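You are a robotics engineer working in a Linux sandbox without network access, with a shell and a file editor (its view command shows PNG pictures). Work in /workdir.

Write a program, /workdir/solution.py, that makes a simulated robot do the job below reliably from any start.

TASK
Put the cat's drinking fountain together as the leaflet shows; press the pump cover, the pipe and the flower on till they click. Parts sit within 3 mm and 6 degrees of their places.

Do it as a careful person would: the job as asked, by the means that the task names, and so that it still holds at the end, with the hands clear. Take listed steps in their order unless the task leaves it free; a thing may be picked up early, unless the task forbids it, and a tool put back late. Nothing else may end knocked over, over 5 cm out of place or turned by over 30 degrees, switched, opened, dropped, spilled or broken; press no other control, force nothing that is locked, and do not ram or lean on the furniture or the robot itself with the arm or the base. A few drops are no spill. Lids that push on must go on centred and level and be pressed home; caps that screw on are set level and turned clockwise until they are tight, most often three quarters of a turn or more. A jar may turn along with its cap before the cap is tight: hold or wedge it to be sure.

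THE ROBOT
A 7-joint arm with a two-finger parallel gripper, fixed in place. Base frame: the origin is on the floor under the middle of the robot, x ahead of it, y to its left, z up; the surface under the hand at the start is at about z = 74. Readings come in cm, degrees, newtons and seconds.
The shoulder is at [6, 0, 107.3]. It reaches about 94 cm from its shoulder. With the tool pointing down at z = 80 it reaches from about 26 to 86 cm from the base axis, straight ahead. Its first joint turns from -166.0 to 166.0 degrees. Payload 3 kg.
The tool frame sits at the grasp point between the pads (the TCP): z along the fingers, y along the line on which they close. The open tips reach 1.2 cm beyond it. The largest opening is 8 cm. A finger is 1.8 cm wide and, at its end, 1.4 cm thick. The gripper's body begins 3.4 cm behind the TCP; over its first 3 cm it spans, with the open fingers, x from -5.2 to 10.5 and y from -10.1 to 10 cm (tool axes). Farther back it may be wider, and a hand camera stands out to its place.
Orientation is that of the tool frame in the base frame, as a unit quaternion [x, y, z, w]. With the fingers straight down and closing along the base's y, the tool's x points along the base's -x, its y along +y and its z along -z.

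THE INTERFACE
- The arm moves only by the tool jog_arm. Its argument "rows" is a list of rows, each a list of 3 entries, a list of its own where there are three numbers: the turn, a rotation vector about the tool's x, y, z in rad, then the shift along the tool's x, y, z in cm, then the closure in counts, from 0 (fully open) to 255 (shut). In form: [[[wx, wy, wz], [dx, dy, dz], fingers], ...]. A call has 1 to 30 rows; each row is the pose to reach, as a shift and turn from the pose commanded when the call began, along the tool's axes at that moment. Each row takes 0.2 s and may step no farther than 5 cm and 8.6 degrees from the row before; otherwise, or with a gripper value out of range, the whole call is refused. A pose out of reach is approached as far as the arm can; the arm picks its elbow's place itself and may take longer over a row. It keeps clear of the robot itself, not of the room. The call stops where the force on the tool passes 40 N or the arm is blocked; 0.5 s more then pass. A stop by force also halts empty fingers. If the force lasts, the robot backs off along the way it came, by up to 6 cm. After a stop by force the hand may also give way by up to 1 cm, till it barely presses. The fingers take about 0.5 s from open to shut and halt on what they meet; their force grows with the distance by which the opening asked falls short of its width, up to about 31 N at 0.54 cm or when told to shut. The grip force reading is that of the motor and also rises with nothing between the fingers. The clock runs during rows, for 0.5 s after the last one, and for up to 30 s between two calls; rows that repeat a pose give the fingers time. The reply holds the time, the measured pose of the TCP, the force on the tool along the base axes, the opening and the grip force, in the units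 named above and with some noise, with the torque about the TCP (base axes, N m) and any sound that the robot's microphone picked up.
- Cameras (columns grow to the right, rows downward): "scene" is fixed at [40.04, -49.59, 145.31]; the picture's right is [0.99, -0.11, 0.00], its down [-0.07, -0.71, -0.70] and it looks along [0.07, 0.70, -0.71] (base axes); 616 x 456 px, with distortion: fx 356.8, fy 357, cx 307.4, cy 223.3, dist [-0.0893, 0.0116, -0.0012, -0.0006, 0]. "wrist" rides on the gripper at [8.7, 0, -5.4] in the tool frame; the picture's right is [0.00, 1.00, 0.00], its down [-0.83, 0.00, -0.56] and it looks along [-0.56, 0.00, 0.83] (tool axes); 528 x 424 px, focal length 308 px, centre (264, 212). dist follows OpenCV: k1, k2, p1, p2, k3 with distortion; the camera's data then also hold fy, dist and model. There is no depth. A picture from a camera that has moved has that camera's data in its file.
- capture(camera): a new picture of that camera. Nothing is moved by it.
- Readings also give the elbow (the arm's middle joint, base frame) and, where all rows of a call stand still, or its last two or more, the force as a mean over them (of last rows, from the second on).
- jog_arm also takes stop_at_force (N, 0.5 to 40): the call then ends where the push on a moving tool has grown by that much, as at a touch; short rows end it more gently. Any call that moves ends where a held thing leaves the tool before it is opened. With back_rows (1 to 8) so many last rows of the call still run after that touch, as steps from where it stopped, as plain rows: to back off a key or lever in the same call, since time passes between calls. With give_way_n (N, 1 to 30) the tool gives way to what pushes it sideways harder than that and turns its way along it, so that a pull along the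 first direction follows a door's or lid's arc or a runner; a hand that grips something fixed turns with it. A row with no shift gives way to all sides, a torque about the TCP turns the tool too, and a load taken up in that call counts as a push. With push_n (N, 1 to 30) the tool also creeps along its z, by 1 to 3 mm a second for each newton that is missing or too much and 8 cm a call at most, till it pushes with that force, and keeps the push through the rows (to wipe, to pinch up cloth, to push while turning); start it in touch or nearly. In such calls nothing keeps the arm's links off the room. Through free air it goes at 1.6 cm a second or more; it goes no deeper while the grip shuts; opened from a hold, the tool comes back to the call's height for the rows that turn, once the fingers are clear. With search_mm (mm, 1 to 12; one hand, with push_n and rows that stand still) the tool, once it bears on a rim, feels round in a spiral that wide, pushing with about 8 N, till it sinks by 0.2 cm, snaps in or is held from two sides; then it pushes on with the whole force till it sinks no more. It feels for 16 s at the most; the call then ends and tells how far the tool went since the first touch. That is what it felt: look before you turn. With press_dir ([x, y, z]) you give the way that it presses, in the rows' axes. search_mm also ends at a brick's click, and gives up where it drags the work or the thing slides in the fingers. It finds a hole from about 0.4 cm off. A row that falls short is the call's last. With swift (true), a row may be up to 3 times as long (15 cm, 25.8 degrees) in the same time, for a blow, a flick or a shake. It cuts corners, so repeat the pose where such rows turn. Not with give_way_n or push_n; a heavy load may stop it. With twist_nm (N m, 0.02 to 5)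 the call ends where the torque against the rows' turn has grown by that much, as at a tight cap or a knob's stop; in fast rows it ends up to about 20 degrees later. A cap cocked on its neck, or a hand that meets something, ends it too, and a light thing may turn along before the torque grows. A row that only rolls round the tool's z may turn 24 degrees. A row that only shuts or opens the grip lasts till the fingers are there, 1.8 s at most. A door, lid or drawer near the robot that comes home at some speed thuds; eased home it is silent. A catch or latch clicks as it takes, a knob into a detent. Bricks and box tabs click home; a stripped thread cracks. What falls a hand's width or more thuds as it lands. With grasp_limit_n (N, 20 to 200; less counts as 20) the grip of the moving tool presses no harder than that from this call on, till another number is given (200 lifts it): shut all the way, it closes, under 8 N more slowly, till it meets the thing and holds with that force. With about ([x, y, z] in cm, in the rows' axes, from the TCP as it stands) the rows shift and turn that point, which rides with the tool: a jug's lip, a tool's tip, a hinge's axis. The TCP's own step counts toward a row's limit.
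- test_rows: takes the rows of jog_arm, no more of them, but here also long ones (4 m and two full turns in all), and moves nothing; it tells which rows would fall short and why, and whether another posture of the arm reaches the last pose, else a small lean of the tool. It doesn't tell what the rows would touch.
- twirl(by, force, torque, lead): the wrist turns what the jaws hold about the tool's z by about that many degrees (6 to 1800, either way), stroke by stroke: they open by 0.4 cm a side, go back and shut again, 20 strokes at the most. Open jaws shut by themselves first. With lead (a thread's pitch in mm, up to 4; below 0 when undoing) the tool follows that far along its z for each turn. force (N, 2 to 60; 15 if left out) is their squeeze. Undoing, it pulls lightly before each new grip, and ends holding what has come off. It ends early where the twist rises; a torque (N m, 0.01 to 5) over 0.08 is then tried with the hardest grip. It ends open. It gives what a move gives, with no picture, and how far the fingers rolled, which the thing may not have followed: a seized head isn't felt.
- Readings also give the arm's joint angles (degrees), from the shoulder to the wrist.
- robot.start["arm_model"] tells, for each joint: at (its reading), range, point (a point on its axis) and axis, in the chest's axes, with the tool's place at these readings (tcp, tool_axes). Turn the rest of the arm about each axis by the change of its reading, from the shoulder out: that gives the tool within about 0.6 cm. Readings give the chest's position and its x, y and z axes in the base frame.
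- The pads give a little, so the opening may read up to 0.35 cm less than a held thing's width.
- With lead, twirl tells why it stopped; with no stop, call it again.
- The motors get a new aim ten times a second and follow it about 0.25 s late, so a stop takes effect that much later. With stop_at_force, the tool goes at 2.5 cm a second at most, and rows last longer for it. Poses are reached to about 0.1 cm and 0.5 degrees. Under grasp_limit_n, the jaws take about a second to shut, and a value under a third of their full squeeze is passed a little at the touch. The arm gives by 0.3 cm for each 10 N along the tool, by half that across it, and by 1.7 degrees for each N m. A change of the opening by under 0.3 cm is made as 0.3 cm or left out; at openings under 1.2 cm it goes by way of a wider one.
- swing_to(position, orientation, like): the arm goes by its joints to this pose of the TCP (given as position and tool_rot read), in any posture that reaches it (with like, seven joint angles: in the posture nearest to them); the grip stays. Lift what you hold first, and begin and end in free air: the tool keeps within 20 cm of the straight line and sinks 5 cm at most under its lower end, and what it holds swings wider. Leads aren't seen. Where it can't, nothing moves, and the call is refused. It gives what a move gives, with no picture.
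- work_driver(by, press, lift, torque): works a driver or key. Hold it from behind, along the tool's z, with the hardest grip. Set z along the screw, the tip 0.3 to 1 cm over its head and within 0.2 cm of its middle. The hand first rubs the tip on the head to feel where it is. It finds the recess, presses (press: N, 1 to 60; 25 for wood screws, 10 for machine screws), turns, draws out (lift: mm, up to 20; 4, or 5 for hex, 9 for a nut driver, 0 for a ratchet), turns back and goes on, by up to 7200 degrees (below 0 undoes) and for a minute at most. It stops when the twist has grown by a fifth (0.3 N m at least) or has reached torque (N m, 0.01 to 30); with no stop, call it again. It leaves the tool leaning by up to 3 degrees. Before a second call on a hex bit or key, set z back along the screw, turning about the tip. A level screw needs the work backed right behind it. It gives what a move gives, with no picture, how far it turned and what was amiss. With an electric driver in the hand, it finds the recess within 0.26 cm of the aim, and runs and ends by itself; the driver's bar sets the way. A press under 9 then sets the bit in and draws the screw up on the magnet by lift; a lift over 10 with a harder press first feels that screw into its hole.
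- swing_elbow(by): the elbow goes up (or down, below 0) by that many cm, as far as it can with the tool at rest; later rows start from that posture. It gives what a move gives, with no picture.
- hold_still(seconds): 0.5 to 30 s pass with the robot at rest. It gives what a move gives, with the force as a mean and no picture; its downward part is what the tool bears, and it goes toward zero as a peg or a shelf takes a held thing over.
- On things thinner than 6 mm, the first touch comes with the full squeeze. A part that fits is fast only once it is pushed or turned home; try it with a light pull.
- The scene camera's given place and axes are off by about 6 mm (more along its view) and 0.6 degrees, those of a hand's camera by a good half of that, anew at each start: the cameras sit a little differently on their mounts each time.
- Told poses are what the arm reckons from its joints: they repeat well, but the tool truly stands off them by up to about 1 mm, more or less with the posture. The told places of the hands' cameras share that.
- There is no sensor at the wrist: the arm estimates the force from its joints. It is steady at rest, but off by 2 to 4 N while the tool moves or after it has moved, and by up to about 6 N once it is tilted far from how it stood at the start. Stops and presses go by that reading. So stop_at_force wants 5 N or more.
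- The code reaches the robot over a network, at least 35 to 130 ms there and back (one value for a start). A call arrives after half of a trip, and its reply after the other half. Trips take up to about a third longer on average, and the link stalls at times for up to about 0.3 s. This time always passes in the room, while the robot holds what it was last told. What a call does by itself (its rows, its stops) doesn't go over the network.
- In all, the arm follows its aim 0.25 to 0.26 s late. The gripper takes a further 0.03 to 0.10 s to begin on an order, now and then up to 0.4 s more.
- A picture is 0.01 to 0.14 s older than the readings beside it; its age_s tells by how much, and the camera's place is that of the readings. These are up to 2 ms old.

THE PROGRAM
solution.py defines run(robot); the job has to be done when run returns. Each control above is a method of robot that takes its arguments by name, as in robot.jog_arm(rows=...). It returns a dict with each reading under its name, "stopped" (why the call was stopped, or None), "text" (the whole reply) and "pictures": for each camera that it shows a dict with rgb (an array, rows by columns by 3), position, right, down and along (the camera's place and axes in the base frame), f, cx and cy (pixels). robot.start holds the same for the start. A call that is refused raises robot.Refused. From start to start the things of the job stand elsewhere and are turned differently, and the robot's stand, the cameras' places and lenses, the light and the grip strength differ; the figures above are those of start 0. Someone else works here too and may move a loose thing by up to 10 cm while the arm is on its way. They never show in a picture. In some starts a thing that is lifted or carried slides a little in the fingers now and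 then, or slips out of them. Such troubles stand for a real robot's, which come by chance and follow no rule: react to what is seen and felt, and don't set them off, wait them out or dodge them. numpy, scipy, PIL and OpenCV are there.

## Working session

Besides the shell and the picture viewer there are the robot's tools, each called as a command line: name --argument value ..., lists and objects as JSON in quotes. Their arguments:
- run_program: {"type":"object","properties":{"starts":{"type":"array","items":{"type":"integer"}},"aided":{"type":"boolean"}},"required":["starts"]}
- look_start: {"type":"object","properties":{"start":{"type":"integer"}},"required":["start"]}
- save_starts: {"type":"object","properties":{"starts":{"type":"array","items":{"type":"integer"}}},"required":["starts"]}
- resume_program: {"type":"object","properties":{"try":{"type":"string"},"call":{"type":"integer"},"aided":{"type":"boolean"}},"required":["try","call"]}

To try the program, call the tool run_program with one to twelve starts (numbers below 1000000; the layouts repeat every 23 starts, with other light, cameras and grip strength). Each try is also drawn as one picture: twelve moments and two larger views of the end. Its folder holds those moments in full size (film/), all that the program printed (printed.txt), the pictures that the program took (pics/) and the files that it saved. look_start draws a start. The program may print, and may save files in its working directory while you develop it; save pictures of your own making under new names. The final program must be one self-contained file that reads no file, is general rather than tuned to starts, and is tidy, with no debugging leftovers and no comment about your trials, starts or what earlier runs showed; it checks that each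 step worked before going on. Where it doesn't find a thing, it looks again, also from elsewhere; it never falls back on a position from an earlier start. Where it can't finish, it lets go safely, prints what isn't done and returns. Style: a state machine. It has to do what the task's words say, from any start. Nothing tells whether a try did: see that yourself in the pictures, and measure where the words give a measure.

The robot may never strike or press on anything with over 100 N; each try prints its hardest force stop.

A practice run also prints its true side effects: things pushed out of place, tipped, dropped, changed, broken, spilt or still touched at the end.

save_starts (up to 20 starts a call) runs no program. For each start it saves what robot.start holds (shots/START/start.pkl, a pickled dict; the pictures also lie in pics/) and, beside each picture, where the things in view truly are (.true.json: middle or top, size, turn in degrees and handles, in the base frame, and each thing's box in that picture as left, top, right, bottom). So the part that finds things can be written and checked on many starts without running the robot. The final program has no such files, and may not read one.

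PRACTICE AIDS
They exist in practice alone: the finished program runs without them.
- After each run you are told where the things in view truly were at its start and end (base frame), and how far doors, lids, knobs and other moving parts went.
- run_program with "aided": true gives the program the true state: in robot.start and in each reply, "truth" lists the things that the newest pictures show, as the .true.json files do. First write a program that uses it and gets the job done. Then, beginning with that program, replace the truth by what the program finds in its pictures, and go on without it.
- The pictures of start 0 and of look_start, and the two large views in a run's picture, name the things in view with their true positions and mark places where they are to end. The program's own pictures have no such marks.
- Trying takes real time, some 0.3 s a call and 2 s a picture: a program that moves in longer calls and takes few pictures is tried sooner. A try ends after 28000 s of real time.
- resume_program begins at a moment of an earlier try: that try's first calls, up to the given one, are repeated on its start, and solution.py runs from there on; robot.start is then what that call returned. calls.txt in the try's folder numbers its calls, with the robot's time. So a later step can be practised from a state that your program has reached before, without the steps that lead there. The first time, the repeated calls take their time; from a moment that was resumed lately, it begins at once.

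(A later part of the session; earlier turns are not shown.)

```bash
cd /workdir && cat src/c_arm.py src/d_plan.py
```

```text
# ---------------------------------------------------------------- the arm and its camera

POINTING_DOWN = Rot.from_quat([0, 1, 0, 0])
TIP = 1.2            # how far the finger tips reach beyond the TCP
OPEN = 8.0
UPPER_ARM, FOREARM, FOREARM_KINK = 32.66, 39.28, 12.1
FLANGE, WRIST_OFFSET = 20.7, 8.8   # from the TCP back and then across to the middle of the wrist
WRIST_REACH = 71.4
TURN_RANGE = (-100.0, 190.0)   # of the hand's yaw against the arm's azimuth


class Trouble(Exception):
    """Something did not go as planned; the job looks again and retries."""


class Slipped(Trouble):
    """The held part has left the fingers."""


@dataclass(frozen=True)
class Stance:
    """A pose of the hand: the TCP, the heading away from the camera's side, the tips' lean that way and to its left."""
    p: np.ndarray
    yaw: float
    lean: float = 0.0
    roll: float = 0.0

    @cached_property
    def pose(self):
        return Pose(self.p, Rot.from_euler('ZXY', [self.yaw, self.roll, -self.lean], degrees=True) * POINTING_DOWN)

    @property
    def polar(self):
        return np.array([radius(self.p), azimuth(self.p), self.p[2], self.yaw - azimuth(self.p), self.lean, self.roll])

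    @staticmethod
    def from_polar(r, angle, z, twist=0.0, lean=0.0, roll=0.0):
        return Stance(at_height(SHOULDER + r * heading(angle), z), angle + twist, lean, roll)

    @staticmethod
    def of(pose):
        yaw, roll, back = (pose.rot * POINTING_DOWN.inv()).as_euler('ZXY', degrees=True)
        middle = azimuth(pose.p) + np.mean(TURN_RANGE)
        return Stance(pose.p, middle + wrap(yaw - middle), -back, roll)

    def shifted(self, shift):
        return replace(self, p=self.p + shift)

    def at_height(self, z):
        return replace(self, p=at_height(self.p, z))

    @cached_property
    def posture(self):
        """With the elbow up: the elbow, the middle of the wrist, the wrist's bend, and the hand's turn on it."""
        axis = self.pose.axis
        flange = self.p - FLANGE * axis
        across = unit(np.cross(axis, heading(azimuth(flange) + 90)))
        for _ in range(3):
            wrist = flange - WRIST_OFFSET * across
            out, length = heading(azimuth(wrist)), np.linalg.norm(wrist - SHOULDER)
            slope = np.arctan2(radius(wrist), SHOULDER[2] - wrist[2]) - np.arccos(
                np.clip((FOREARM ** 2 + length ** 2 - UPPER_ARM ** 2) / (2 * FOREARM * length), -1, 1))
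            elbow = wrist - FOREARM * (np.sin(slope) * out - np.cos(slope) * UP)
            slope -= np.radians(FOREARM_KINK)
            bend = np.degrees(slope - np.arctan2(axis @ out, -axis[2]))
            if bend > 6:
                forearm = np.sin(slope) * out - np.cos(slope) * UP
                across = unit(forearm - (forearm @ axis) * axis)
        local = self.pose.rot.inv().apply(across)
        return elbow, wrist, bend, bearing([-local[0], -local[1]])

    @cached_property
    def reachable(self):
        """Whether the arm gets there without stretching out, or bending or turning its wrist too far."""
        _, wrist, bend, twist = self.posture
        sideways = abs(np.degrees(np.arcsin(self.pose.axis @ heading(azimuth(wrist) + 90))))
        return (22 < np.linalg.norm(wrist - SHOULDER) <= WRIST_REACH
                and TURN_RANGE[0] <= self.polar[3] <= TURN_RANGE[1]
                and TURN_RANGE[0] <= self.polar[3] + wrap(twist - self.polar[3]) <= TURN_RANGE[1]
                and (bend > 6 or (bend > -22 and sideways < 5) or (bend > -8 and sideways > 25)))


def between(a, b, shares):
    return [Stance.from_polar(*(a.polar + s * (b.polar - a.polar))) for s in shares]


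def span(a, b):
    """The length of the way between two stances, and how far the hand turns on it."""
    way = np.array([s.p for s in between(a, b, np.linspace(0, 1, 5))])
    angle = np.hypot(abs(b.yaw - a.yaw) + abs(b.roll - a.roll), b.lean - a.lean)
    return np.linalg.norm(np.diff(way, axis=0), axis=1).sum(), angle


def along(route):
    """Closely spaced stances on a route, without its start."""
    return [s for a, b in zip(route, route[1:])
            for s in between(a, b, np.linspace(0, 1, 2 + int(np.dot(span(a, b), [0.6, 0.12])))[1:])]


def highest(stance, z):
    """The stance raised towards a height as far as the arm reaches."""
    return next((s for s in map(stance.at_height, np.arange(z, stance.p[2], -1.5)) if s.reachable), stance)


class Arm:
    def __init__(self, robot):
        self.robot = robot
        self.reading = robot.start
        self.counts = self.counts_for(self.gap) if robot.start['finger_force'] < 5 else 255
        self.clicks = 0

    @staticmethod
    def counts_for(gap):
        return int(np.clip(round(255 * (1 - gap / OPEN)), 0, 255))

    @property
    def pose(self):
        return Pose(np.array(self.reading['position'], float), Rot.from_quat(self.reading['tool_rot']))

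    @property
    def stance(self):
        return Stance.of(self.pose)

    @property
    def gap(self):
        return self.reading['finger_gap']

    def call(self, control, **arguments):
        try:
            self.reading = {**self.reading, **getattr(self.robot, control)(**arguments)}
        except self.robot.Refused as refusal:
            raise Trouble(f'the arm refused a move: {refusal}') from refusal
        self.clicks += any('snap' in line or 'click' in line
                           for line in self.reading['text'].splitlines() if line.startswith('heard'))
        return self.reading

    def jog(self, poses, **options):
        """Runs through poses; returns why it stopped early, or None."""
        alarms = 0
        while poses:
            base = self.pose.inv()
            steps = [base * pose for pose in poses[:30]]
            rows = [[s.rot.as_rotvec().tolist(), s.p.tolist(), self.counts] for s in steps]
            stopped = self.call('jog_arm', rows=rows, **options)['stopped']
            if not stopped:
                poses = poses[30:]
            elif 'left the tool' not in stopped:
                return stopped
            elif self.counts == 255 or alarms > 12:
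                raise Slipped('the part left the fingers')
            else:   # a light grip on foam is barely felt; the pictures tell whether it still holds
                alarms += 1
                misses = [np.linalg.norm(p.p - self.pose.p) + 30 * (p.rot.inv() * self.pose.rot).magnitude()
                          for p in poses]
                poses = poses[int(np.argmin(misses)):]
        return None

    def move(self, goal, pace=4.4, **options):
        """Goes to a stance through free air, starting and ending gently."""
        for _ in range(2):
            start = self.stance
            length, angle = span(start, goal)
            count = int(np.ceil(1.5 * max(length / pace, angle / 7.8, 0.5)))
            s = np.arange(1, count + 1) / count
            way = between(start, goal, s * s * (3 - 2 * s)) + [goal] * 2
            stopped = self.jog([stance.pose for stance in way], **options)
            if stopped:
                raise Trouble(f'the hand did not get through: {stopped}')
            if np.linalg.norm(self.pose.p - goal.p) < 0.5:
                return
        raise Trouble('the place is out of reach')

    def settle(self, goal):
        """Takes out what is left of the way to a stance."""
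        for _ in range(3):
            if apart(self.pose.p, goal.p) > 0.025 or abs(self.pose.p[2] - goal.p[2]) > 0.06:
                self.move(goal)

    def lower(self, goal, pace=0.2, force=6.0):
        """Goes slowly to a stance and stops at a touch; returns whether it touched."""
        start = self.stance
        count = int(np.ceil(np.linalg.norm(goal.p - start.p) / pace)) + 1
        way = between(start, goal, np.arange(1, count + 1) / count) + [goal] * 2
        return self.jog([stance.pose for stance in way], stop_at_force=force) is not None

    def rise(self, height, pace=3.0):
        self.move(highest(self.stance, self.pose.p[2] + height), pace)

    def ease_off(self):
        """Takes back what the arm has given under a push, so that it does not lurch when the fingers open."""
        for _ in range(3):
            push = self.reading['ft_force'][2]
            if push > 6:
                self.jog([self.pose.shifted(0.028 * (push - 2) * UP)] * 2)

    def hold(self, rows, **options):
        return self.call('jog_arm', rows=[[[0, 0, 0], [0, 0, 0], self.counts]] * rows, **options)

    def spread(self, gap):
        """Sets the opening that the fingers take during the next move."""
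        self.counts = self.counts_for(gap)

    def grip(self, gap):
        self.spread(gap)
        if self.hold(3)['stopped']:
            self.hold(3)

    def keep_elbow_up(self):
        elbow = np.array(self.reading['elbow']) - SHOULDER
        if abs(elbow @ heading(azimuth(self.pose.p) + 90)) > 5:
            try:
                self.call('swing_elbow', by=30)
            except Trouble:
                pass


class Eye:
    """The wrist camera: takes views and knows how the camera really sits on the hand."""

    def __init__(self, arm):
        self.arm = arm
        self.told_mounts = []
        self.mount = None
        self.correction = Pose(np.zeros(3))
        self.white = self.table_hue = None
        self.memory = []   # views with which later ones from the same place are compared

    def look(self):
        picture = self.arm.call('capture', camera='wrist')['pictures']['wrist']
        axes = np.array([picture['right'], picture['down'], picture['along']]).T
        told = Pose(np.array(picture['position'], float), Rot.from_matrix(axes))
        if len(self.told_mounts) < 10:
            self.told_mounts.append(self.arm.pose.inv() * told)
            self.mount = Pose(np.mean([m.p for m in self.told_mounts], 0),
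                              Rot.concatenate([m.rot for m in self.told_mounts]).mean())
        tool = told * self.mount.inv()
        alike = [view for view in self.memory if np.linalg.norm(view.tool.p - tool.p) < 0.6
                 and (view.tool.rot.inv() * tool.rot).magnitude() < 0.03]
        return View(np.asarray(picture['rgb']), told * self.correction, picture['f'],
                    np.array([picture['cx'], picture['cy']]) - 0.5, tool, self.arm.gap,
                    self.white, self.table_hue, alike[-1] if alike else None)

    def learn_colours(self, views):
        """The fingers are white, and most of what the survey shows is table."""
        colours = [log_colour(v.rgb) for v in views]
        fingers = np.vstack([c[v.fingers] for c, v in zip(colours, views)])
        self.white = np.median(fingers[fingers[:, 0] > np.percentile(fingers[:, 0], 60), 1:], 0)
        hues = np.vstack([c[::4, ::4, 1:].reshape(-1, 2) for c in colours]) - self.white
        self.table_hue = np.median(hues[np.linalg.norm(hues, axis=1) > 0.2], 0)
        for view in views:
            view.white, view.table_hue = self.white, self.table_hue

    def calibrate(self, views, guess):
        """Fits the camera's seat to the dish's ring of dots, seen from several sides. Returns the dish's pose."""
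        shape = SHAPES['dish']
        fits = [measure([v], shape, guess, FREE, spread=2.0) for v in views]
        if min(f.support for f in fits) < 0.4:
            raise Trouble("the dish's dots are not clear")
        dish = Pose(at_height(fits[0].pose.p, guess.p[2]), turn('z', fits[0].pose.yaw))
        sightings = []
        for view, fit in zip(views, fits):
            points, found, _ = dot_pairs(view, shape, fit.pose, (), 0.08)
            notches = round((fit.pose.yaw - dish.yaw) / shape.period)
            sightings.append((view, turn('z', notches * shape.period).apply(points), found))

        def unpack(x):
            return Pose(x[:3], Rot.from_rotvec(x[3:6])), Pose(dish.p + [x[6], x[7], 0], dish.rot * turn('z', x[8]))

        def errors(x):
            change, pose = unpack(x)
            return np.concatenate([(replace(v, camera=v.camera * change).project(pose.apply(points)) - found).ravel()
                                   for v, points, found in sightings])

        result = least_squares(errors, np.zeros(9), loss='soft_l1', f_scale=0.3, x_scale='jac')
        if np.percentile(np.abs(result.fun), 85) > 1.0:
            raise Trouble('the views of the dish do not agree')
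        change, dish = unpack(result.x)
        self.correction = self.correction * change
        return change, dish


# ---------------------------------------------------------------- keeping clear of things

HAND = (Box((-2.3, -10.2, -7.0), (2.3, 10.2, -3.4)), Box((-3.0, -10.2, -10.5), (3.0, 10.2, -7.0)),
        Box((7.0, -1.8, -8.6), (11.0, 1.8, -4.8)), Box((3.0, -0.7, -9.5), (7.0, 0.7, -6.8)),
        Box((-5.3, -2.5, -8.3), (-3.0, 2.5, -4.4)), Box((-6.5, -7.5, -16.0), (6.5, 7.5, -11.0)),
        Box((-5.5, -5.5, -30.0), (5.5, 5.5, -16.0)))
ARM_RADIUS = 6.8


@lru_cache(maxsize=None)
def hand_points(gap):
    """Points on the hand in the tool frame, and how near the table each may come."""
    sole = np.stack(np.meshgrid([-0.8, 0.8], np.arange(-9.5, 10), [-3.4]), -1).reshape(-1, 3)
    body = np.vstack([skin(HAND), sole])
    fingers = skin([Box(*np.sort([[-0.9, side * gap / 2, top], [0.9, side * (gap / 2 + thick), tip]], 0))
                    for side in (-1, 1) for thick, top, tip in ((1.4, -1.0, TIP), (2.6, -3.4, -1.6))])
    return np.vstack([body, fingers]), np.r_[np.full(len(body), 0.6), np.full(len(fingers), 0.2)]


@lru_cache(maxsize=None)
def lowest_tcp(lean, roll=0.0, gap=OPEN):
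    """How near the table the TCP can come at a lean and a roll."""
    points, floor = hand_points(gap)
    return TABLE + 0.01 + float(np.max(floor - Stance(np.zeros(3), 0.0, lean, roll).pose.apply(points)[:, 2]))


def kind_of(name):
    return name.split()[0]


class World:
    """Where the things are believed to be."""

    def __init__(self, poses=()):
        self.poses = dict(poses)

    def without(self, *names):
        return World((name, pose) for name, pose in self.poses.items() if name not in names)

    @property
    def blockers(self):
        return [(SHAPES[kind_of(name)].solids, pose) for name, pose in self.poses.items()]

    def distances(self, points, limit=5.0):
        """From each point to the nearest thing, counted up to a limit."""
        nearest = np.full(len(points), limit)
        for name, pose in self.poses.items():
            shape = SHAPES[kind_of(name)]
            local = pose.local(points)
            near = np.linalg.norm(local - shape.middle, axis=1) < shape.size + limit
            if near.any():
                nearest[near] = np.min([nearest[near], *(solid.distance(local[near]) for solid in shape.solids)], 0)
        return nearest

    def floor(self, place):
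        """The point of the table, or of a flat thing on it, that lies under a place."""
        levels = [TABLE]
        for name, pose in self.poses.items():
            shape = SHAPES[kind_of(name)]
            probe = at_height(pose.local(place), shape.deck - 0.05)
            if shape.deck and min(solid.distance(probe) for solid in shape.solids) < 0:
                levels.append(pose.p[2] + shape.deck)
        return at_height(place, max(levels))

    def clearance(self, stances, gap, load=None):
        """How near the hand, the arm and what they carry come to any thing; negative if a stance is impossible."""
        if not all(s.reachable for s in stances):
            return -1.0
        points, floor = hand_points(round(gap, 1))
        hand = np.array([s.pose.apply(points) for s in stances])
        forearm = np.vstack([np.linspace(*s.posture[:2], 6)[2:] for s in stances])
        if np.any(hand[..., 2] < TABLE + floor) or forearm[:, 2].min() < TABLE + ARM_RADIUS + 0.5:
            return -1.0
        carried = [s.pose.apply(load) for s in stances] if load is not None else []
        return float(min(self.distances(np.vstack([*hand, *carried])).min(),
                         self.distances(forearm, ARM_RADIUS + 5).min() - ARM_RADIUS))


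# ---------------------------------------------------------------- the parts, and how to take and put down each

@dataclass(frozen=True)
class Part:
    name: str
    onto: str       # the thing on which it is centred
    seat: float     # the height of its foot over the table when it is home
    entry: float    # the height of its foot when it can first meet something
    tips: float     # how far over its foot the tips of an upright hand take it
    width: float    # between the fingers there
    hold: float     # how far over its foot a leaning hand takes it
    clicks: bool = False
    soft: bool = False
    reversible: bool = False   # both its ends are alike

    @property
    def kind(self):
        return kind_of(self.name)

    @property
    def shape(self):
        return SHAPES[self.kind]

    @property
    def wide(self):
        return self.shape.size > OPEN / 2


PARTS = (
    Part('pump', 'basin', 0.6, 1.4, 2.3, 3.55, 2.2),
    Part('impeller', 'pump', 1.6, 3.8, 2.3, 2.05, 2.7),
    Part('cover', 'pump', 3.4, 4.8, 0.7, 3.6, 1.4, clicks=True),
    Part('ring', 'cover', 1.4, 6.5, 1.45, 5.6, 1.4, soft=True, reversible=True),
    Part('pipe', 'cover', 5.3, 6.5, 4.2, 1.6, 5.2, clicks=True, reversible=True),
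    Part('tray', 'pipe', 5.6, 11.5, 1.3, 2.75, 1.7),
    Part('filter 1', 'tray', 6.0, 7.8, 0.85, 4.35, 1.1),
    Part('filter 2', 'tray', 6.0, 7.8, 0.85, 4.35, 1.1),
    Part('dish', 'pipe', 7.2, 11.5, 1.7, 3.0, 2.4),
    Part('flower', 'pipe', 10.3, 11.5, 0.85, 4.75, 1.6, clicks=True),
)
LOOK_HEIGHT = 10.0
LOWEST_IN_BASIN = 78.55   # lower, the hand would rest on the rim
TWISTS = np.arange(TURN_RANGE[0] + 5, TURN_RANGE[1], 5.0)
GRASP_LEANS = (0, 8, 14, 20, 25, 28, -8, -14, -20, -26, -32, -38, -43, -47, -50)
ROLLS = (0, -6, 6, -12, 12, -19, 19, -25, 25)
LANDING_LEANS = np.arange(-76.0, 50.0)


@dataclass(frozen=True)
class Grasp:
    stance: Stance
    pose: Pose          # of the part
    width: float
    opening: float
    regrasps: int = 0   # how often the part has to be put down and taken again before it can be fitted
    strain: float = 0.0
    drag: np.ndarray = None   # where the shut fingers only press on its top: how far they pull it


@dataclass(frozen=True)
class Landing:
    rest: int       # which of the shape's rests the part falls into
    lean: float
    tcp_height: float
    strain: float   # grows as the part stands less true and the hand leans more


def squared(held, shape):
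    """A part's pose in the tool frame once the fingers have closed on it and turned it flat against them."""
    axis = held.axis
    flat = unit(axis * ([1, 0, 1] if abs(axis[1]) < 0.71 else [0, 1, 0]))
    rot = Rot.from_rotvec(unit(np.cross(axis, flat)) * np.arccos(np.clip(axis @ flat, -1, 1))) * held.rot
    return Pose(held.apply(shape.middle) * [1, 0, 1] - rot.apply(shape.middle), rot)


def plan_landing(shape, held):
    """The lean that puts a held part down in the best rest that the table leaves the hand room for, or None."""
    downs = heading(LANDING_LEANS)[:, [1, 2, 0]]
    tilts = np.degrees(np.arccos(np.clip(-downs @ held.axis, -1, 1)))
    touching = TABLE + shape.foot_height(tilts) + downs @ held.p
    heights = np.maximum(touching, [lowest_tcp(lean) for lean in LANDING_LEANS])
    for i, rest in enumerate(shape.rests):
        leeway = shape.steady if i == 0 else 22.0
        misfit = np.maximum(abs(tilts - rest) / leeway, (heights - touching) / (leeway / 30))
        if misfit.min() <= 1:
            strains = np.where(misfit <= 1, 0.5 * misfit + abs(LANDING_LEANS) / 200, np.inf)
            best = strains.argmin()
            return Landing(i, LANDING_LEANS[best], heights[best], strains[best])
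    return None


def hand_turns(pose, thorough):
    """Orientations in which to try the hand on a part, as (cost, twist, lean, roll), plainest first."""
    if pose.tilt < 15 or pose.tilt > 165:
        twists = [(0.0, twist) for twist in TWISTS[::1 if thorough else 6]]
    else:
        middle = np.mean(TURN_RANGE)
        twists = [(abs(skew) / 40, middle + wrap(bearing(pose.axis) + side + skew - azimuth(pose.p) - middle))
                  for side in (0, 90, 180, 270) for skew in ((0, -12, 12, -24, 24, -36, 36) if thorough else (0,))]
    return sorted((cost + abs(twist) / 400 + abs(lean) / 90 + abs(roll) / 8, twist, lean, roll)
                  for cost, twist in twists for lean in GRASP_LEANS
                  for roll in (ROLLS if thorough else (0,)))


def grasps(part, pose, twist, lean, roll):
    """The ways of taking a part with the hand so turned."""
    shape, yaw = part.shape, azimuth(pose.p) + twist
    if pose.tilt < 15 and not lean and not roll:
        stance = Stance(pose.apply(part.tips * UP) + TIP * UP, yaw)
        if pose.p[2] > TABLE + 0.3:
            stance = stance.at_height(max(stance.p[2], LOWEST_IN_BASIN))
        yield Grasp(stance, pose, part.width, min(OPEN, part.width + 1.6))
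        return
    closing = heading(yaw + 90)
    ends = [pose] + [pose * Pose(2 * shape.middle, turn('x', 180))] * (part.reversible and pose.tilt > 15)
    for pose in ends:
        pad = pose.apply(shape.middle if abs(pose.axis @ closing) > 0.71 else
                         (part.hold if pose.tilt < 110 else 0.8) * UP)
        offsets = pose.apply(shape.points) - pad
        width = part.width if part.wide else 2 * abs(offsets[abs(offsets @ heading(yaw)) < 2.0] @ closing).max()
        opening = round(min(OPEN, width + 1.2), 1)
        stance = Stance(pad, yaw, lean, roll)
        stance = stance.shifted(-0.4 * stance.pose.axis)
        stance = stance.at_height(max(stance.p[2], lowest_tcp(lean, roll, opening) + 0.8 * part.wide))
        touches = stance.pose.local([pad - width / 2 * closing, pad + width / 2 * closing])
        landing = plan_landing(shape, squared(stance.pose.inv() * pose, shape))
        if landing is not None and abs(touches[:, 0]).max() < 0.8 and touches[:, 2].max() < 1.0:
            yield Grasp(stance, pose, width, opening, 1 + landing.rest, landing.strain)


def plan_grasp(others, part, pose, thorough=True):
    """The grasp that gets a part fitted soonest and has room to spare among the other things, or None."""
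    best = (np.inf, None)
    for plain, *turns in hand_turns(pose, thorough):
        if plain >= best[0] - (pose.tilt > 15) * 1.2:
            break
        for grasp in grasps(part, pose, *turns):
            cost = plain + 1.2 * grasp.regrasps + grasp.strain
            if cost < best[0] and grasp.stance.reachable:
                way = [grasp.stance.shifted(h * UP) for h in (0, 2, 5, LOOK_HEIGHT)]
                room = others.clearance(way, grasp.opening)
                cost += 1.5 * max(0.0, 1.3 - room) ** 2 + 0.1 * max(0.0, 2.5 - room)
                if room > 0.1 and cost < best[0]:
                    best = (cost, grasp)
    return best[1]


def plan_drag(others, part, pose):
    """How to pull a part, which the hand cannot get round, with the finger tips to where it can; or None."""
    points = pose.apply(part.shape.points)
    top = at_height(pose.apply(part.shape.middle), points[:, 2].max())
    drags = [length * heading(azimuth(top) + 180 + angle)
             for angle in (0, -25, 25, -50, 50, -75, 75, -100, 100) for length in (6.0, 9.0)]
    drags = [drag for drag in drags
             if others.distances(np.vstack([points + s * drag for s in np.linspace(0.25, 1, 6)])).min() > 0.3
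             and plan_grasp(others, part, pose.shifted(0.8 * drag), thorough=False)]
    best = (0.2, None)
    for _, twist, lean, roll in hand_turns(Pose(top), True) if drags else ():
        stance = Stance(top, azimuth(top) + twist, lean, roll)
        tips = stance.pose.apply([[x, y, TIP] for x in (-0.9, 0.9) for y in (-1.4, 1.4)])
        stance = stance.shifted(top - tips[tips[:, 2] < tips[:, 2].min() + 0.1].mean(0))
        room = others.clearance([stance.shifted(h * UP) for h in (0, 3, 6, LOOK_HEIGHT)], 0.0)
        for drag in drags if room > best[0] else ():
            least = min(room, others.clearance([stance.shifted(s * drag) for s in (0.3, 0.6, 1.0)], 0.0))
            if least > best[0]:
                best = (least, Grasp(stance, pose, 0.0, 0.0, drag=drag))
        if best[0] > 1.3:
            break
    return best[1]
```

```bash
cd /workdir && sed -n 1,330p src/e_job.py
```

```text
# ---------------------------------------------------------------- the job

SWEEPS = ((52, -20, 0), (58, -12, 12), (40, -25, -12))   # radius, lean and offset of the looks over the table
SWEEP_ANGLES = np.array([-50, -25, 0, 25, 50, 72])
SURVEY_HEIGHT = 106.0
CRUISE = 92.0        # the TCP's height on the way
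CARRY_PACE = 2.6     # cm per row
FOAM_GRIP = 0.87     # the share of its width to which foam is squeezed
COVER_SHOULDER = 5.3   # from this height down the foam ring has to be round
SETBACKS = 8         # allowed for one part
APPROACHES = 16      # likewise


class State(Enum):
    SURVEY = auto()
    CALIBRATE = auto()
    NEXT = auto()
    SEARCH = auto()
    APPROACH = auto()
    DRAG = auto()
    GRASP = auto()
    SET_DOWN = auto()
    CARRY = auto()
    INSERT = auto()
    CHECK = auto()
    RECOVER = auto()
    FINISH = auto()


class Job:
    def __init__(self, robot):
        self.arm = Arm(robot)
        self.eye = Eye(self.arm)
        self.world = World()
        self.survey_views = []
        self.spots = None        # points of the table top among the things
        self.placed = []         # names of the parts that are home
        self.part = PARTS[0]     # the one that is due, or one that is in its way
        self.last_place = None   # where it was last known to be
        self.setbacks = self.approaches = 0
        self.grasp = None
        self.held = None         # its pose in the tool frame
        self.depth_error = None  # how far off along its line of sight the camera sees it there
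        self.seat_yaw = None     # the hand's yaw for fitting it

    @property
    def due(self):
        return PARTS[min(len(self.placed), len(PARTS) - 1)]

    @property
    def load(self):
        return None if self.held is None else self.held.apply(self.part.shape.points)

    def run(self):
        state = State.SURVEY
        while state is not None:
            try:
                state = getattr(self, 'on_' + state.name.lower())()
            except Trouble as trouble:
                print(f'{self.part.name}: {trouble}')
                self.setbacks += 1
                if state is State.FINISH:
                    break
                state = State.RECOVER if self.setbacks <= SETBACKS else State.FINISH
        missing = [part.name for part in PARTS if part.name not in self.placed]
        print('Not done: ' + ', '.join(missing) if missing else 'The fountain is assembled.')

    # ------------------------------------------------------------ getting about

    def room(self, stances):
        return self.world.clearance(stances, self.arm.gap if self.held else OPEN, self.load)

    def travel(self, goal):
        """Goes to a stance over and around the things on the table."""
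        start = self.arm.stance

        def routes():
            if span(start, goal)[0] < 20:
                yield [start, goal]
            for z in (goal.p[2], CRUISE, CRUISE + 6):
                ends = [highest(s, z) for s in (start, goal)]
                yield [start, *ends, goal]
                for r in (72, 64, 54) if z >= CRUISE else ():
                    inner = [Stance.from_polar(min(r, e.polar[0]), e.polar[1], max(z, e.p[2]), *e.polar[3:])
                             for e in ends]
                    yield [start, ends[0], *inner, ends[1], goal]
                    upright = [Stance.from_polar(*s.polar[:4]) for s in inner]
                    yield [start, ends[0], inner[0], *upright, inner[1], ends[1], goal]

        wanted = max(0.05, min(2.3, self.room([start]), self.room([goal])) - 0.3)
        best = (-np.inf, None)
        for route in routes():
            best = max(best, (self.room(along(route)), route), key=lambda option: option[0])
            if best[0] >= wanted:
                break
        if best[0] < min(wanted, 0.3):
            raise Trouble('there is no clear way')
        self.follow(best[1][1:])
        self.arm.keep_elbow_up()

    def follow(self, stances):
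        for stance in stances:
            if np.dot(span(self.arm.stance, stance), [1, 0.2]) > 0.3:
                self.arm.move(stance, *[CARRY_PACE] * (self.held is not None))

    def carry_low(self, end):
        """Takes the held part towards a point, low and over bare table, where a fall does no harm."""
        start, size = self.arm.stance, self.part.shape.size
        first, vias, last = (np.array([[radius(p), azimuth(p)] for p in points])
                             for points in ([start.p], self.spots, [end]))
        shares = np.linspace(0, 1, 14)[:, None, None]
        ways = np.concatenate([first + shares * (vias - first), vias + shares * (last - vias)])
        ways = ways[..., :1] * heading(ways[..., 1]) + at_height(SHOULDER, TABLE + 0.6)
        gaps = self.world.distances(ways.reshape(-1, 3), size + 4).reshape(ways.shape[:2]) - size
        risks = 1 + 6 * np.clip(1 - gaps[1:] / 4, 0, 1)
        via = vias[(np.linalg.norm(np.diff(ways, axis=0), axis=2) * risks).sum(0).argmin()]

        def clear_stretch(lift):
            z = start.p[2] - start.pose.apply(self.load)[:, 2].min() + TABLE + lift
            route = [start]
            for r, angle in (first[0], via, last[0]):
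                leg = along([route[-1], Stance.from_polar(r, angle, z, *start.polar[3:])])
                clear = list(takewhile(lambda s: self.room([s]) > wanted, leg))
                route += clear[-1:]
                if len(clear) < len(leg):
                    break
            return route

        wanted = min(1.5, self.room([start]) - 0.2)
        low, high = clear_stretch(2.2), clear_stretch(4.7)
        if wanted > 0:
            self.follow((high if apart(high[-1].p, end) < apart(low[-1].p, end) - 6 else low)[1:])

    def roomiest(self, stances):
        """Of stances in order of preference, the first with ample room, else the one with the most."""
        rooms = [min(1.5, self.room([s, s.shifted(3 * UP)])) for s in stances]
        if max(rooms) < 0.1:
            raise Trouble('there is no room for the hand')
        return stances[int(np.argmax(rooms))]

    # ------------------------------------------------------------ looking

    def blockers(self, view, *but):
        held = [] if self.held is None else [(self.part.shape.solids, view.tool * self.held)]
        return self.world.without('stand', *but).blockers + held

    def sweep(self, r, lean, offset):
        """Views of the whole table."""
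        angles = SWEEP_ANGLES + offset
        for angle in angles if azimuth(self.arm.pose.p) < angles.mean() else angles[::-1]:
            self.travel(Stance.from_polar(r, angle, SURVEY_HEIGHT, lean=lean))
            yield self.eye.look()

    def views_of(self, place, distance, count):
        """Views of a place from several sides."""
        point = place + 1.2 * UP
        for twist in (0, 90, -90, 45, -45, 135, 180):
            for lean in (-10, 0, 12, 24, -30):
                stance = Stance(point, azimuth(point) + twist, lean)
                stance = stance.shifted(point - (stance.pose * self.eye.mount).apply(distance * UP))
                eye = stance.pose.apply(self.eye.mount.p)
                if count and self.room([stance]) > 1.5 and not hidden(point[None] + UP, eye, self.world.blockers)[0]:
                    self.travel(stance)
                    count -= 1
                    yield self.eye.look()
                    break

    def take_stock(self, views, names):
        """Assigns the named upright things to what the pictures show; returns those that were not found."""
        places, scores = [], {}
        for kind in {kind_of(name) for name in names}:
            for score, pose in sightings(views, kind, TABLE + STAND_TOP * (kind == 'pipe')):
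                if score > 0.15:
                    place = next((i for i, p in enumerate(places) if apart(p, pose.p) < 3.0), len(places))
                    places += [pose.p] * (place == len(places))
                    scores.setdefault((kind, place), (score, pose))
        table = np.array([[scores.get((kind_of(name), i), (0.0,))[0] for i in range(len(places))] for name in names])
        missing = list(names)
        for row, place in zip(*linear_sum_assignment(table.reshape(len(names), -1), maximize=True)):
            if table[row, place] > 0:
                self.world.poses[names[row]] = scores[kind_of(names[row]), place][1]
                missing.remove(names[row])
        return missing

    def locate(self, view, pose):
        """Measures the part at or near a pose; returns its pose or None."""
        shape, blockers = self.part.shape, self.blockers(view, self.part.name)
        fit = confirm(view, shape, pose, 1.2, blockers)
        if fit.support < 0.6:
            other = recognise(view, shape, self.world.without(self.part.name).floor(pose.apply(shape.middle)), blockers)
            fit = other if other.support > fit.support + 0.08 else fit
        return fit.pose if fit.support > 0.4 else None

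    def inspect(self, pose):
        """Looks from close by at what seemed to be the part; returns its pose or None."""
        place = self.world.floor(pose.apply(self.part.shape.middle))
        for view in self.views_of(place, 19.0, 2):
            if self.part.kind == 'pipe':
                self.find_stand([view], place)
            found = self.locate(view, pose.shifted(self.world.floor(place) - place))
            if found is not None:
                return found
        return None

    def find_stand(self, views, near):
        stand = find_stand(views, near)
        if stand is not None:
            self.world.poses['stand'] = stand

    def in_basin(self):
        basin = self.world.poses['basin']
        return [name for name, pose in self.world.poses.items() if name != 'basin' and apart(pose.p, basin.p) < 8]

    def move_basin(self, shift):
        for name in [*self.in_basin(), 'basin']:
            self.world.poses[name] = self.world.poses[name].shifted(shift * [1, 1, 0])

    def basin_shift(self, view):
        """How far the basin stands from where it was, or None; once the dish hides its rim, the dish tells."""
        name = 'dish' if 'dish' in self.in_basin() else 'basin'
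        known = self.world.poses[name]
        fit = measure([view], SHAPES[name], known, FREE if name == 'dish' else FLAT, 1.0, self.blockers(view, name))
        return fit.pose.p - known.p if fit.support > 0.45 else None

    def look_at_basin(self):
        """Measures the basin from above, finding it anew if it is gone; what is in it moves with it."""
        for sweep in (*SWEEPS, None):
            basin, twist = self.world.poses['basin'], 0.0
            if self.due.kind == 'filter':
                twist = wrap(self.world.poses['tray'].yaw + 90 - azimuth(basin.p), 180)
            over = Stance(at_height(basin.p, TABLE + (16.5 if 'pipe' in self.in_basin() else 14.0)),
                          azimuth(basin.p) + twist)
            self.travel(self.roomiest([over.shifted(d * heading(over.yaw)) for d in (3.5, 2, 0, -2)]))
            view = self.eye.look()
            shift = self.basin_shift(view)
            if shift is not None:
                self.move_basin(shift)
                return view
            if sweep is not None:
                views = list(self.sweep(*sweep))
                found = sightings(views, 'dish', TABLE + 7.2) if 'dish' in self.in_basin() else sightings(views, 'basin')
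                if found and found[0][0] > 0.15:
                    self.move_basin(found[0][1].p - basin.p)
        raise Trouble('the basin is not to be seen')

    def at_home(self, view, home, support):
        """The pose of the due part if a view of the basin shows it in its place, else None."""
        part = self.due
        freedom = FREE if part.wide else (1.0, 0.3, 0.001) if part.soft else FLAT
        fit = measure([view], part.shape, home, freedom, 0.4, self.blockers(view, part.name))
        there = fit.support > support and np.linalg.norm(fit.pose.p - home.p) < 0.36 and fit.pose.tilt < 4
        return fit.pose if there else None

    def in_sight(self, view, pose):
        blockers = self.world.without('stand').blockers
        return hidden(pose.apply(self.part.shape.points), view.camera.p, blockers).mean() < 0.4

    def check_hold(self, view):
        """Sees whether the part has slid in the fingers, and if so, how it sits now."""
        shape, blockers = self.part.shape, self.world.without('stand').blockers
        expected = self.held.shifted(self.depth_error)
        if self.part.soft:
            view = replace(view, squash=view.gap / self.grasp.width)
        if not self.in_sight(view, view.tool * expected):
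            return

        def fit_from(lean, freedom, spread):
            guess = view.tool * Pose(np.zeros(3), turn('y', lean)) * expected
            return measure([view], shape, guess, freedom, spread, blockers, view.tool.rot.as_matrix().T[[0, 2]])

        fit = fit_from(0, (0.1, 0.1, 3.0), 0.25)
        if fit.support < 0.55:
            other = max((fit_from(lean, (0.5, 0.5, 8.0), 1.2) for lean in (0, -8, 8, -18, 18)), key=lambda f: f.support)
            fit = other if other.support > fit.support + 0.08 else fit
        if fit.support < 0.35:
            self.arm.grip(0.0)
            raise Trouble('the part is not to be seen in the fingers')
        seen = squared(view.tool.inv() * fit.pose, shape)
        shift = seen.apply(shape.middle) - expected.apply(shape.middle)
        ray = unit(expected.apply(shape.middle) - self.eye.mount.p)
        deeper, across = shift @ ray, np.linalg.norm(np.cross(shift, ray))
        if across > 0.07 or abs(deeper) > 0.9 or seen.turned_from(self.held) > (1.0 if self.part.wide else 3.5):
            self.held = seen.shifted(-self.depth_error)
        else:
            self.depth_error = self.depth_error + deeper * ray

    # ------------------------------------------------------------ handling

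    def stance_for(self, foot, yaw, lean):
        """The stance that puts the held part's foot at a point."""
        return Stance(foot - Stance(foot, yaw, lean).pose.rot.apply(self.held.p), yaw, lean)

    def let_go(self, gap):
        self.arm.ease_off()
        self.world.poses[self.part.name] = self.arm.pose * self.held
        self.held = None
        self.arm.grip(gap)

    def in_the_way(self):
        """A loose part without which the hand could get at the one that is due, or None."""
        pose = self.world.poses[self.due.name]
        for other in PARTS[len(self.placed) + 1:]:
            if other.name in self.world.poses and apart(self.world.poses[other.name].p, pose.p) < other.shape.size + 12:
                if plan_grasp(self.world.without(self.due.name, other.name), self.due, pose):
                    return other
        return None

    def free_spot(self, landing):
        """Where to put the held part down so that the next grasp is a better one: the stance and the part's pose."""
        part, now = self.part, self.arm.stance
        due = self.world.poses.get(self.due.name)
        rim = circle(part.shape.size, 0.6, 16)
        for spot in sorted(self.spots, key=lambda s: apart(s, self.last_place)):
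            gap = self.world.distances(np.vstack([rim, 0.5 * rim]) + spot).min()
            if gap < (1.5 if part.wide else 4.0) or (due is not None and apart(spot, due.p) < part.shape.size + 14):
                continue
            for twist in sorted((now.polar[3], -90, -60, 0, 60, 90, 120, 180), key=lambda t: abs(t - now.polar[3])):
                stance = Stance(at_height(spot, landing.tcp_height), azimuth(spot) + twist, landing.lean)
                if self.world.clearance([stance.shifted(h * UP) for h in (0.05, 3, 6)], OPEN) < 1.5:
                    continue
                pose = stance.pose * self.held
                pose = part.shape.resting(at_height(pose.apply(part.shape.middle), TABLE),
                                          part.shape.rests[landing.rest], bearing(pose.axis) if landing.rest else pose.yaw)
                grasp = plan_grasp(self.world, part, pose, thorough=False)
                if grasp is not None and grasp.regrasps <= landing.rest:
                    return stance, pose
                if not landing.rest:
                    break
```

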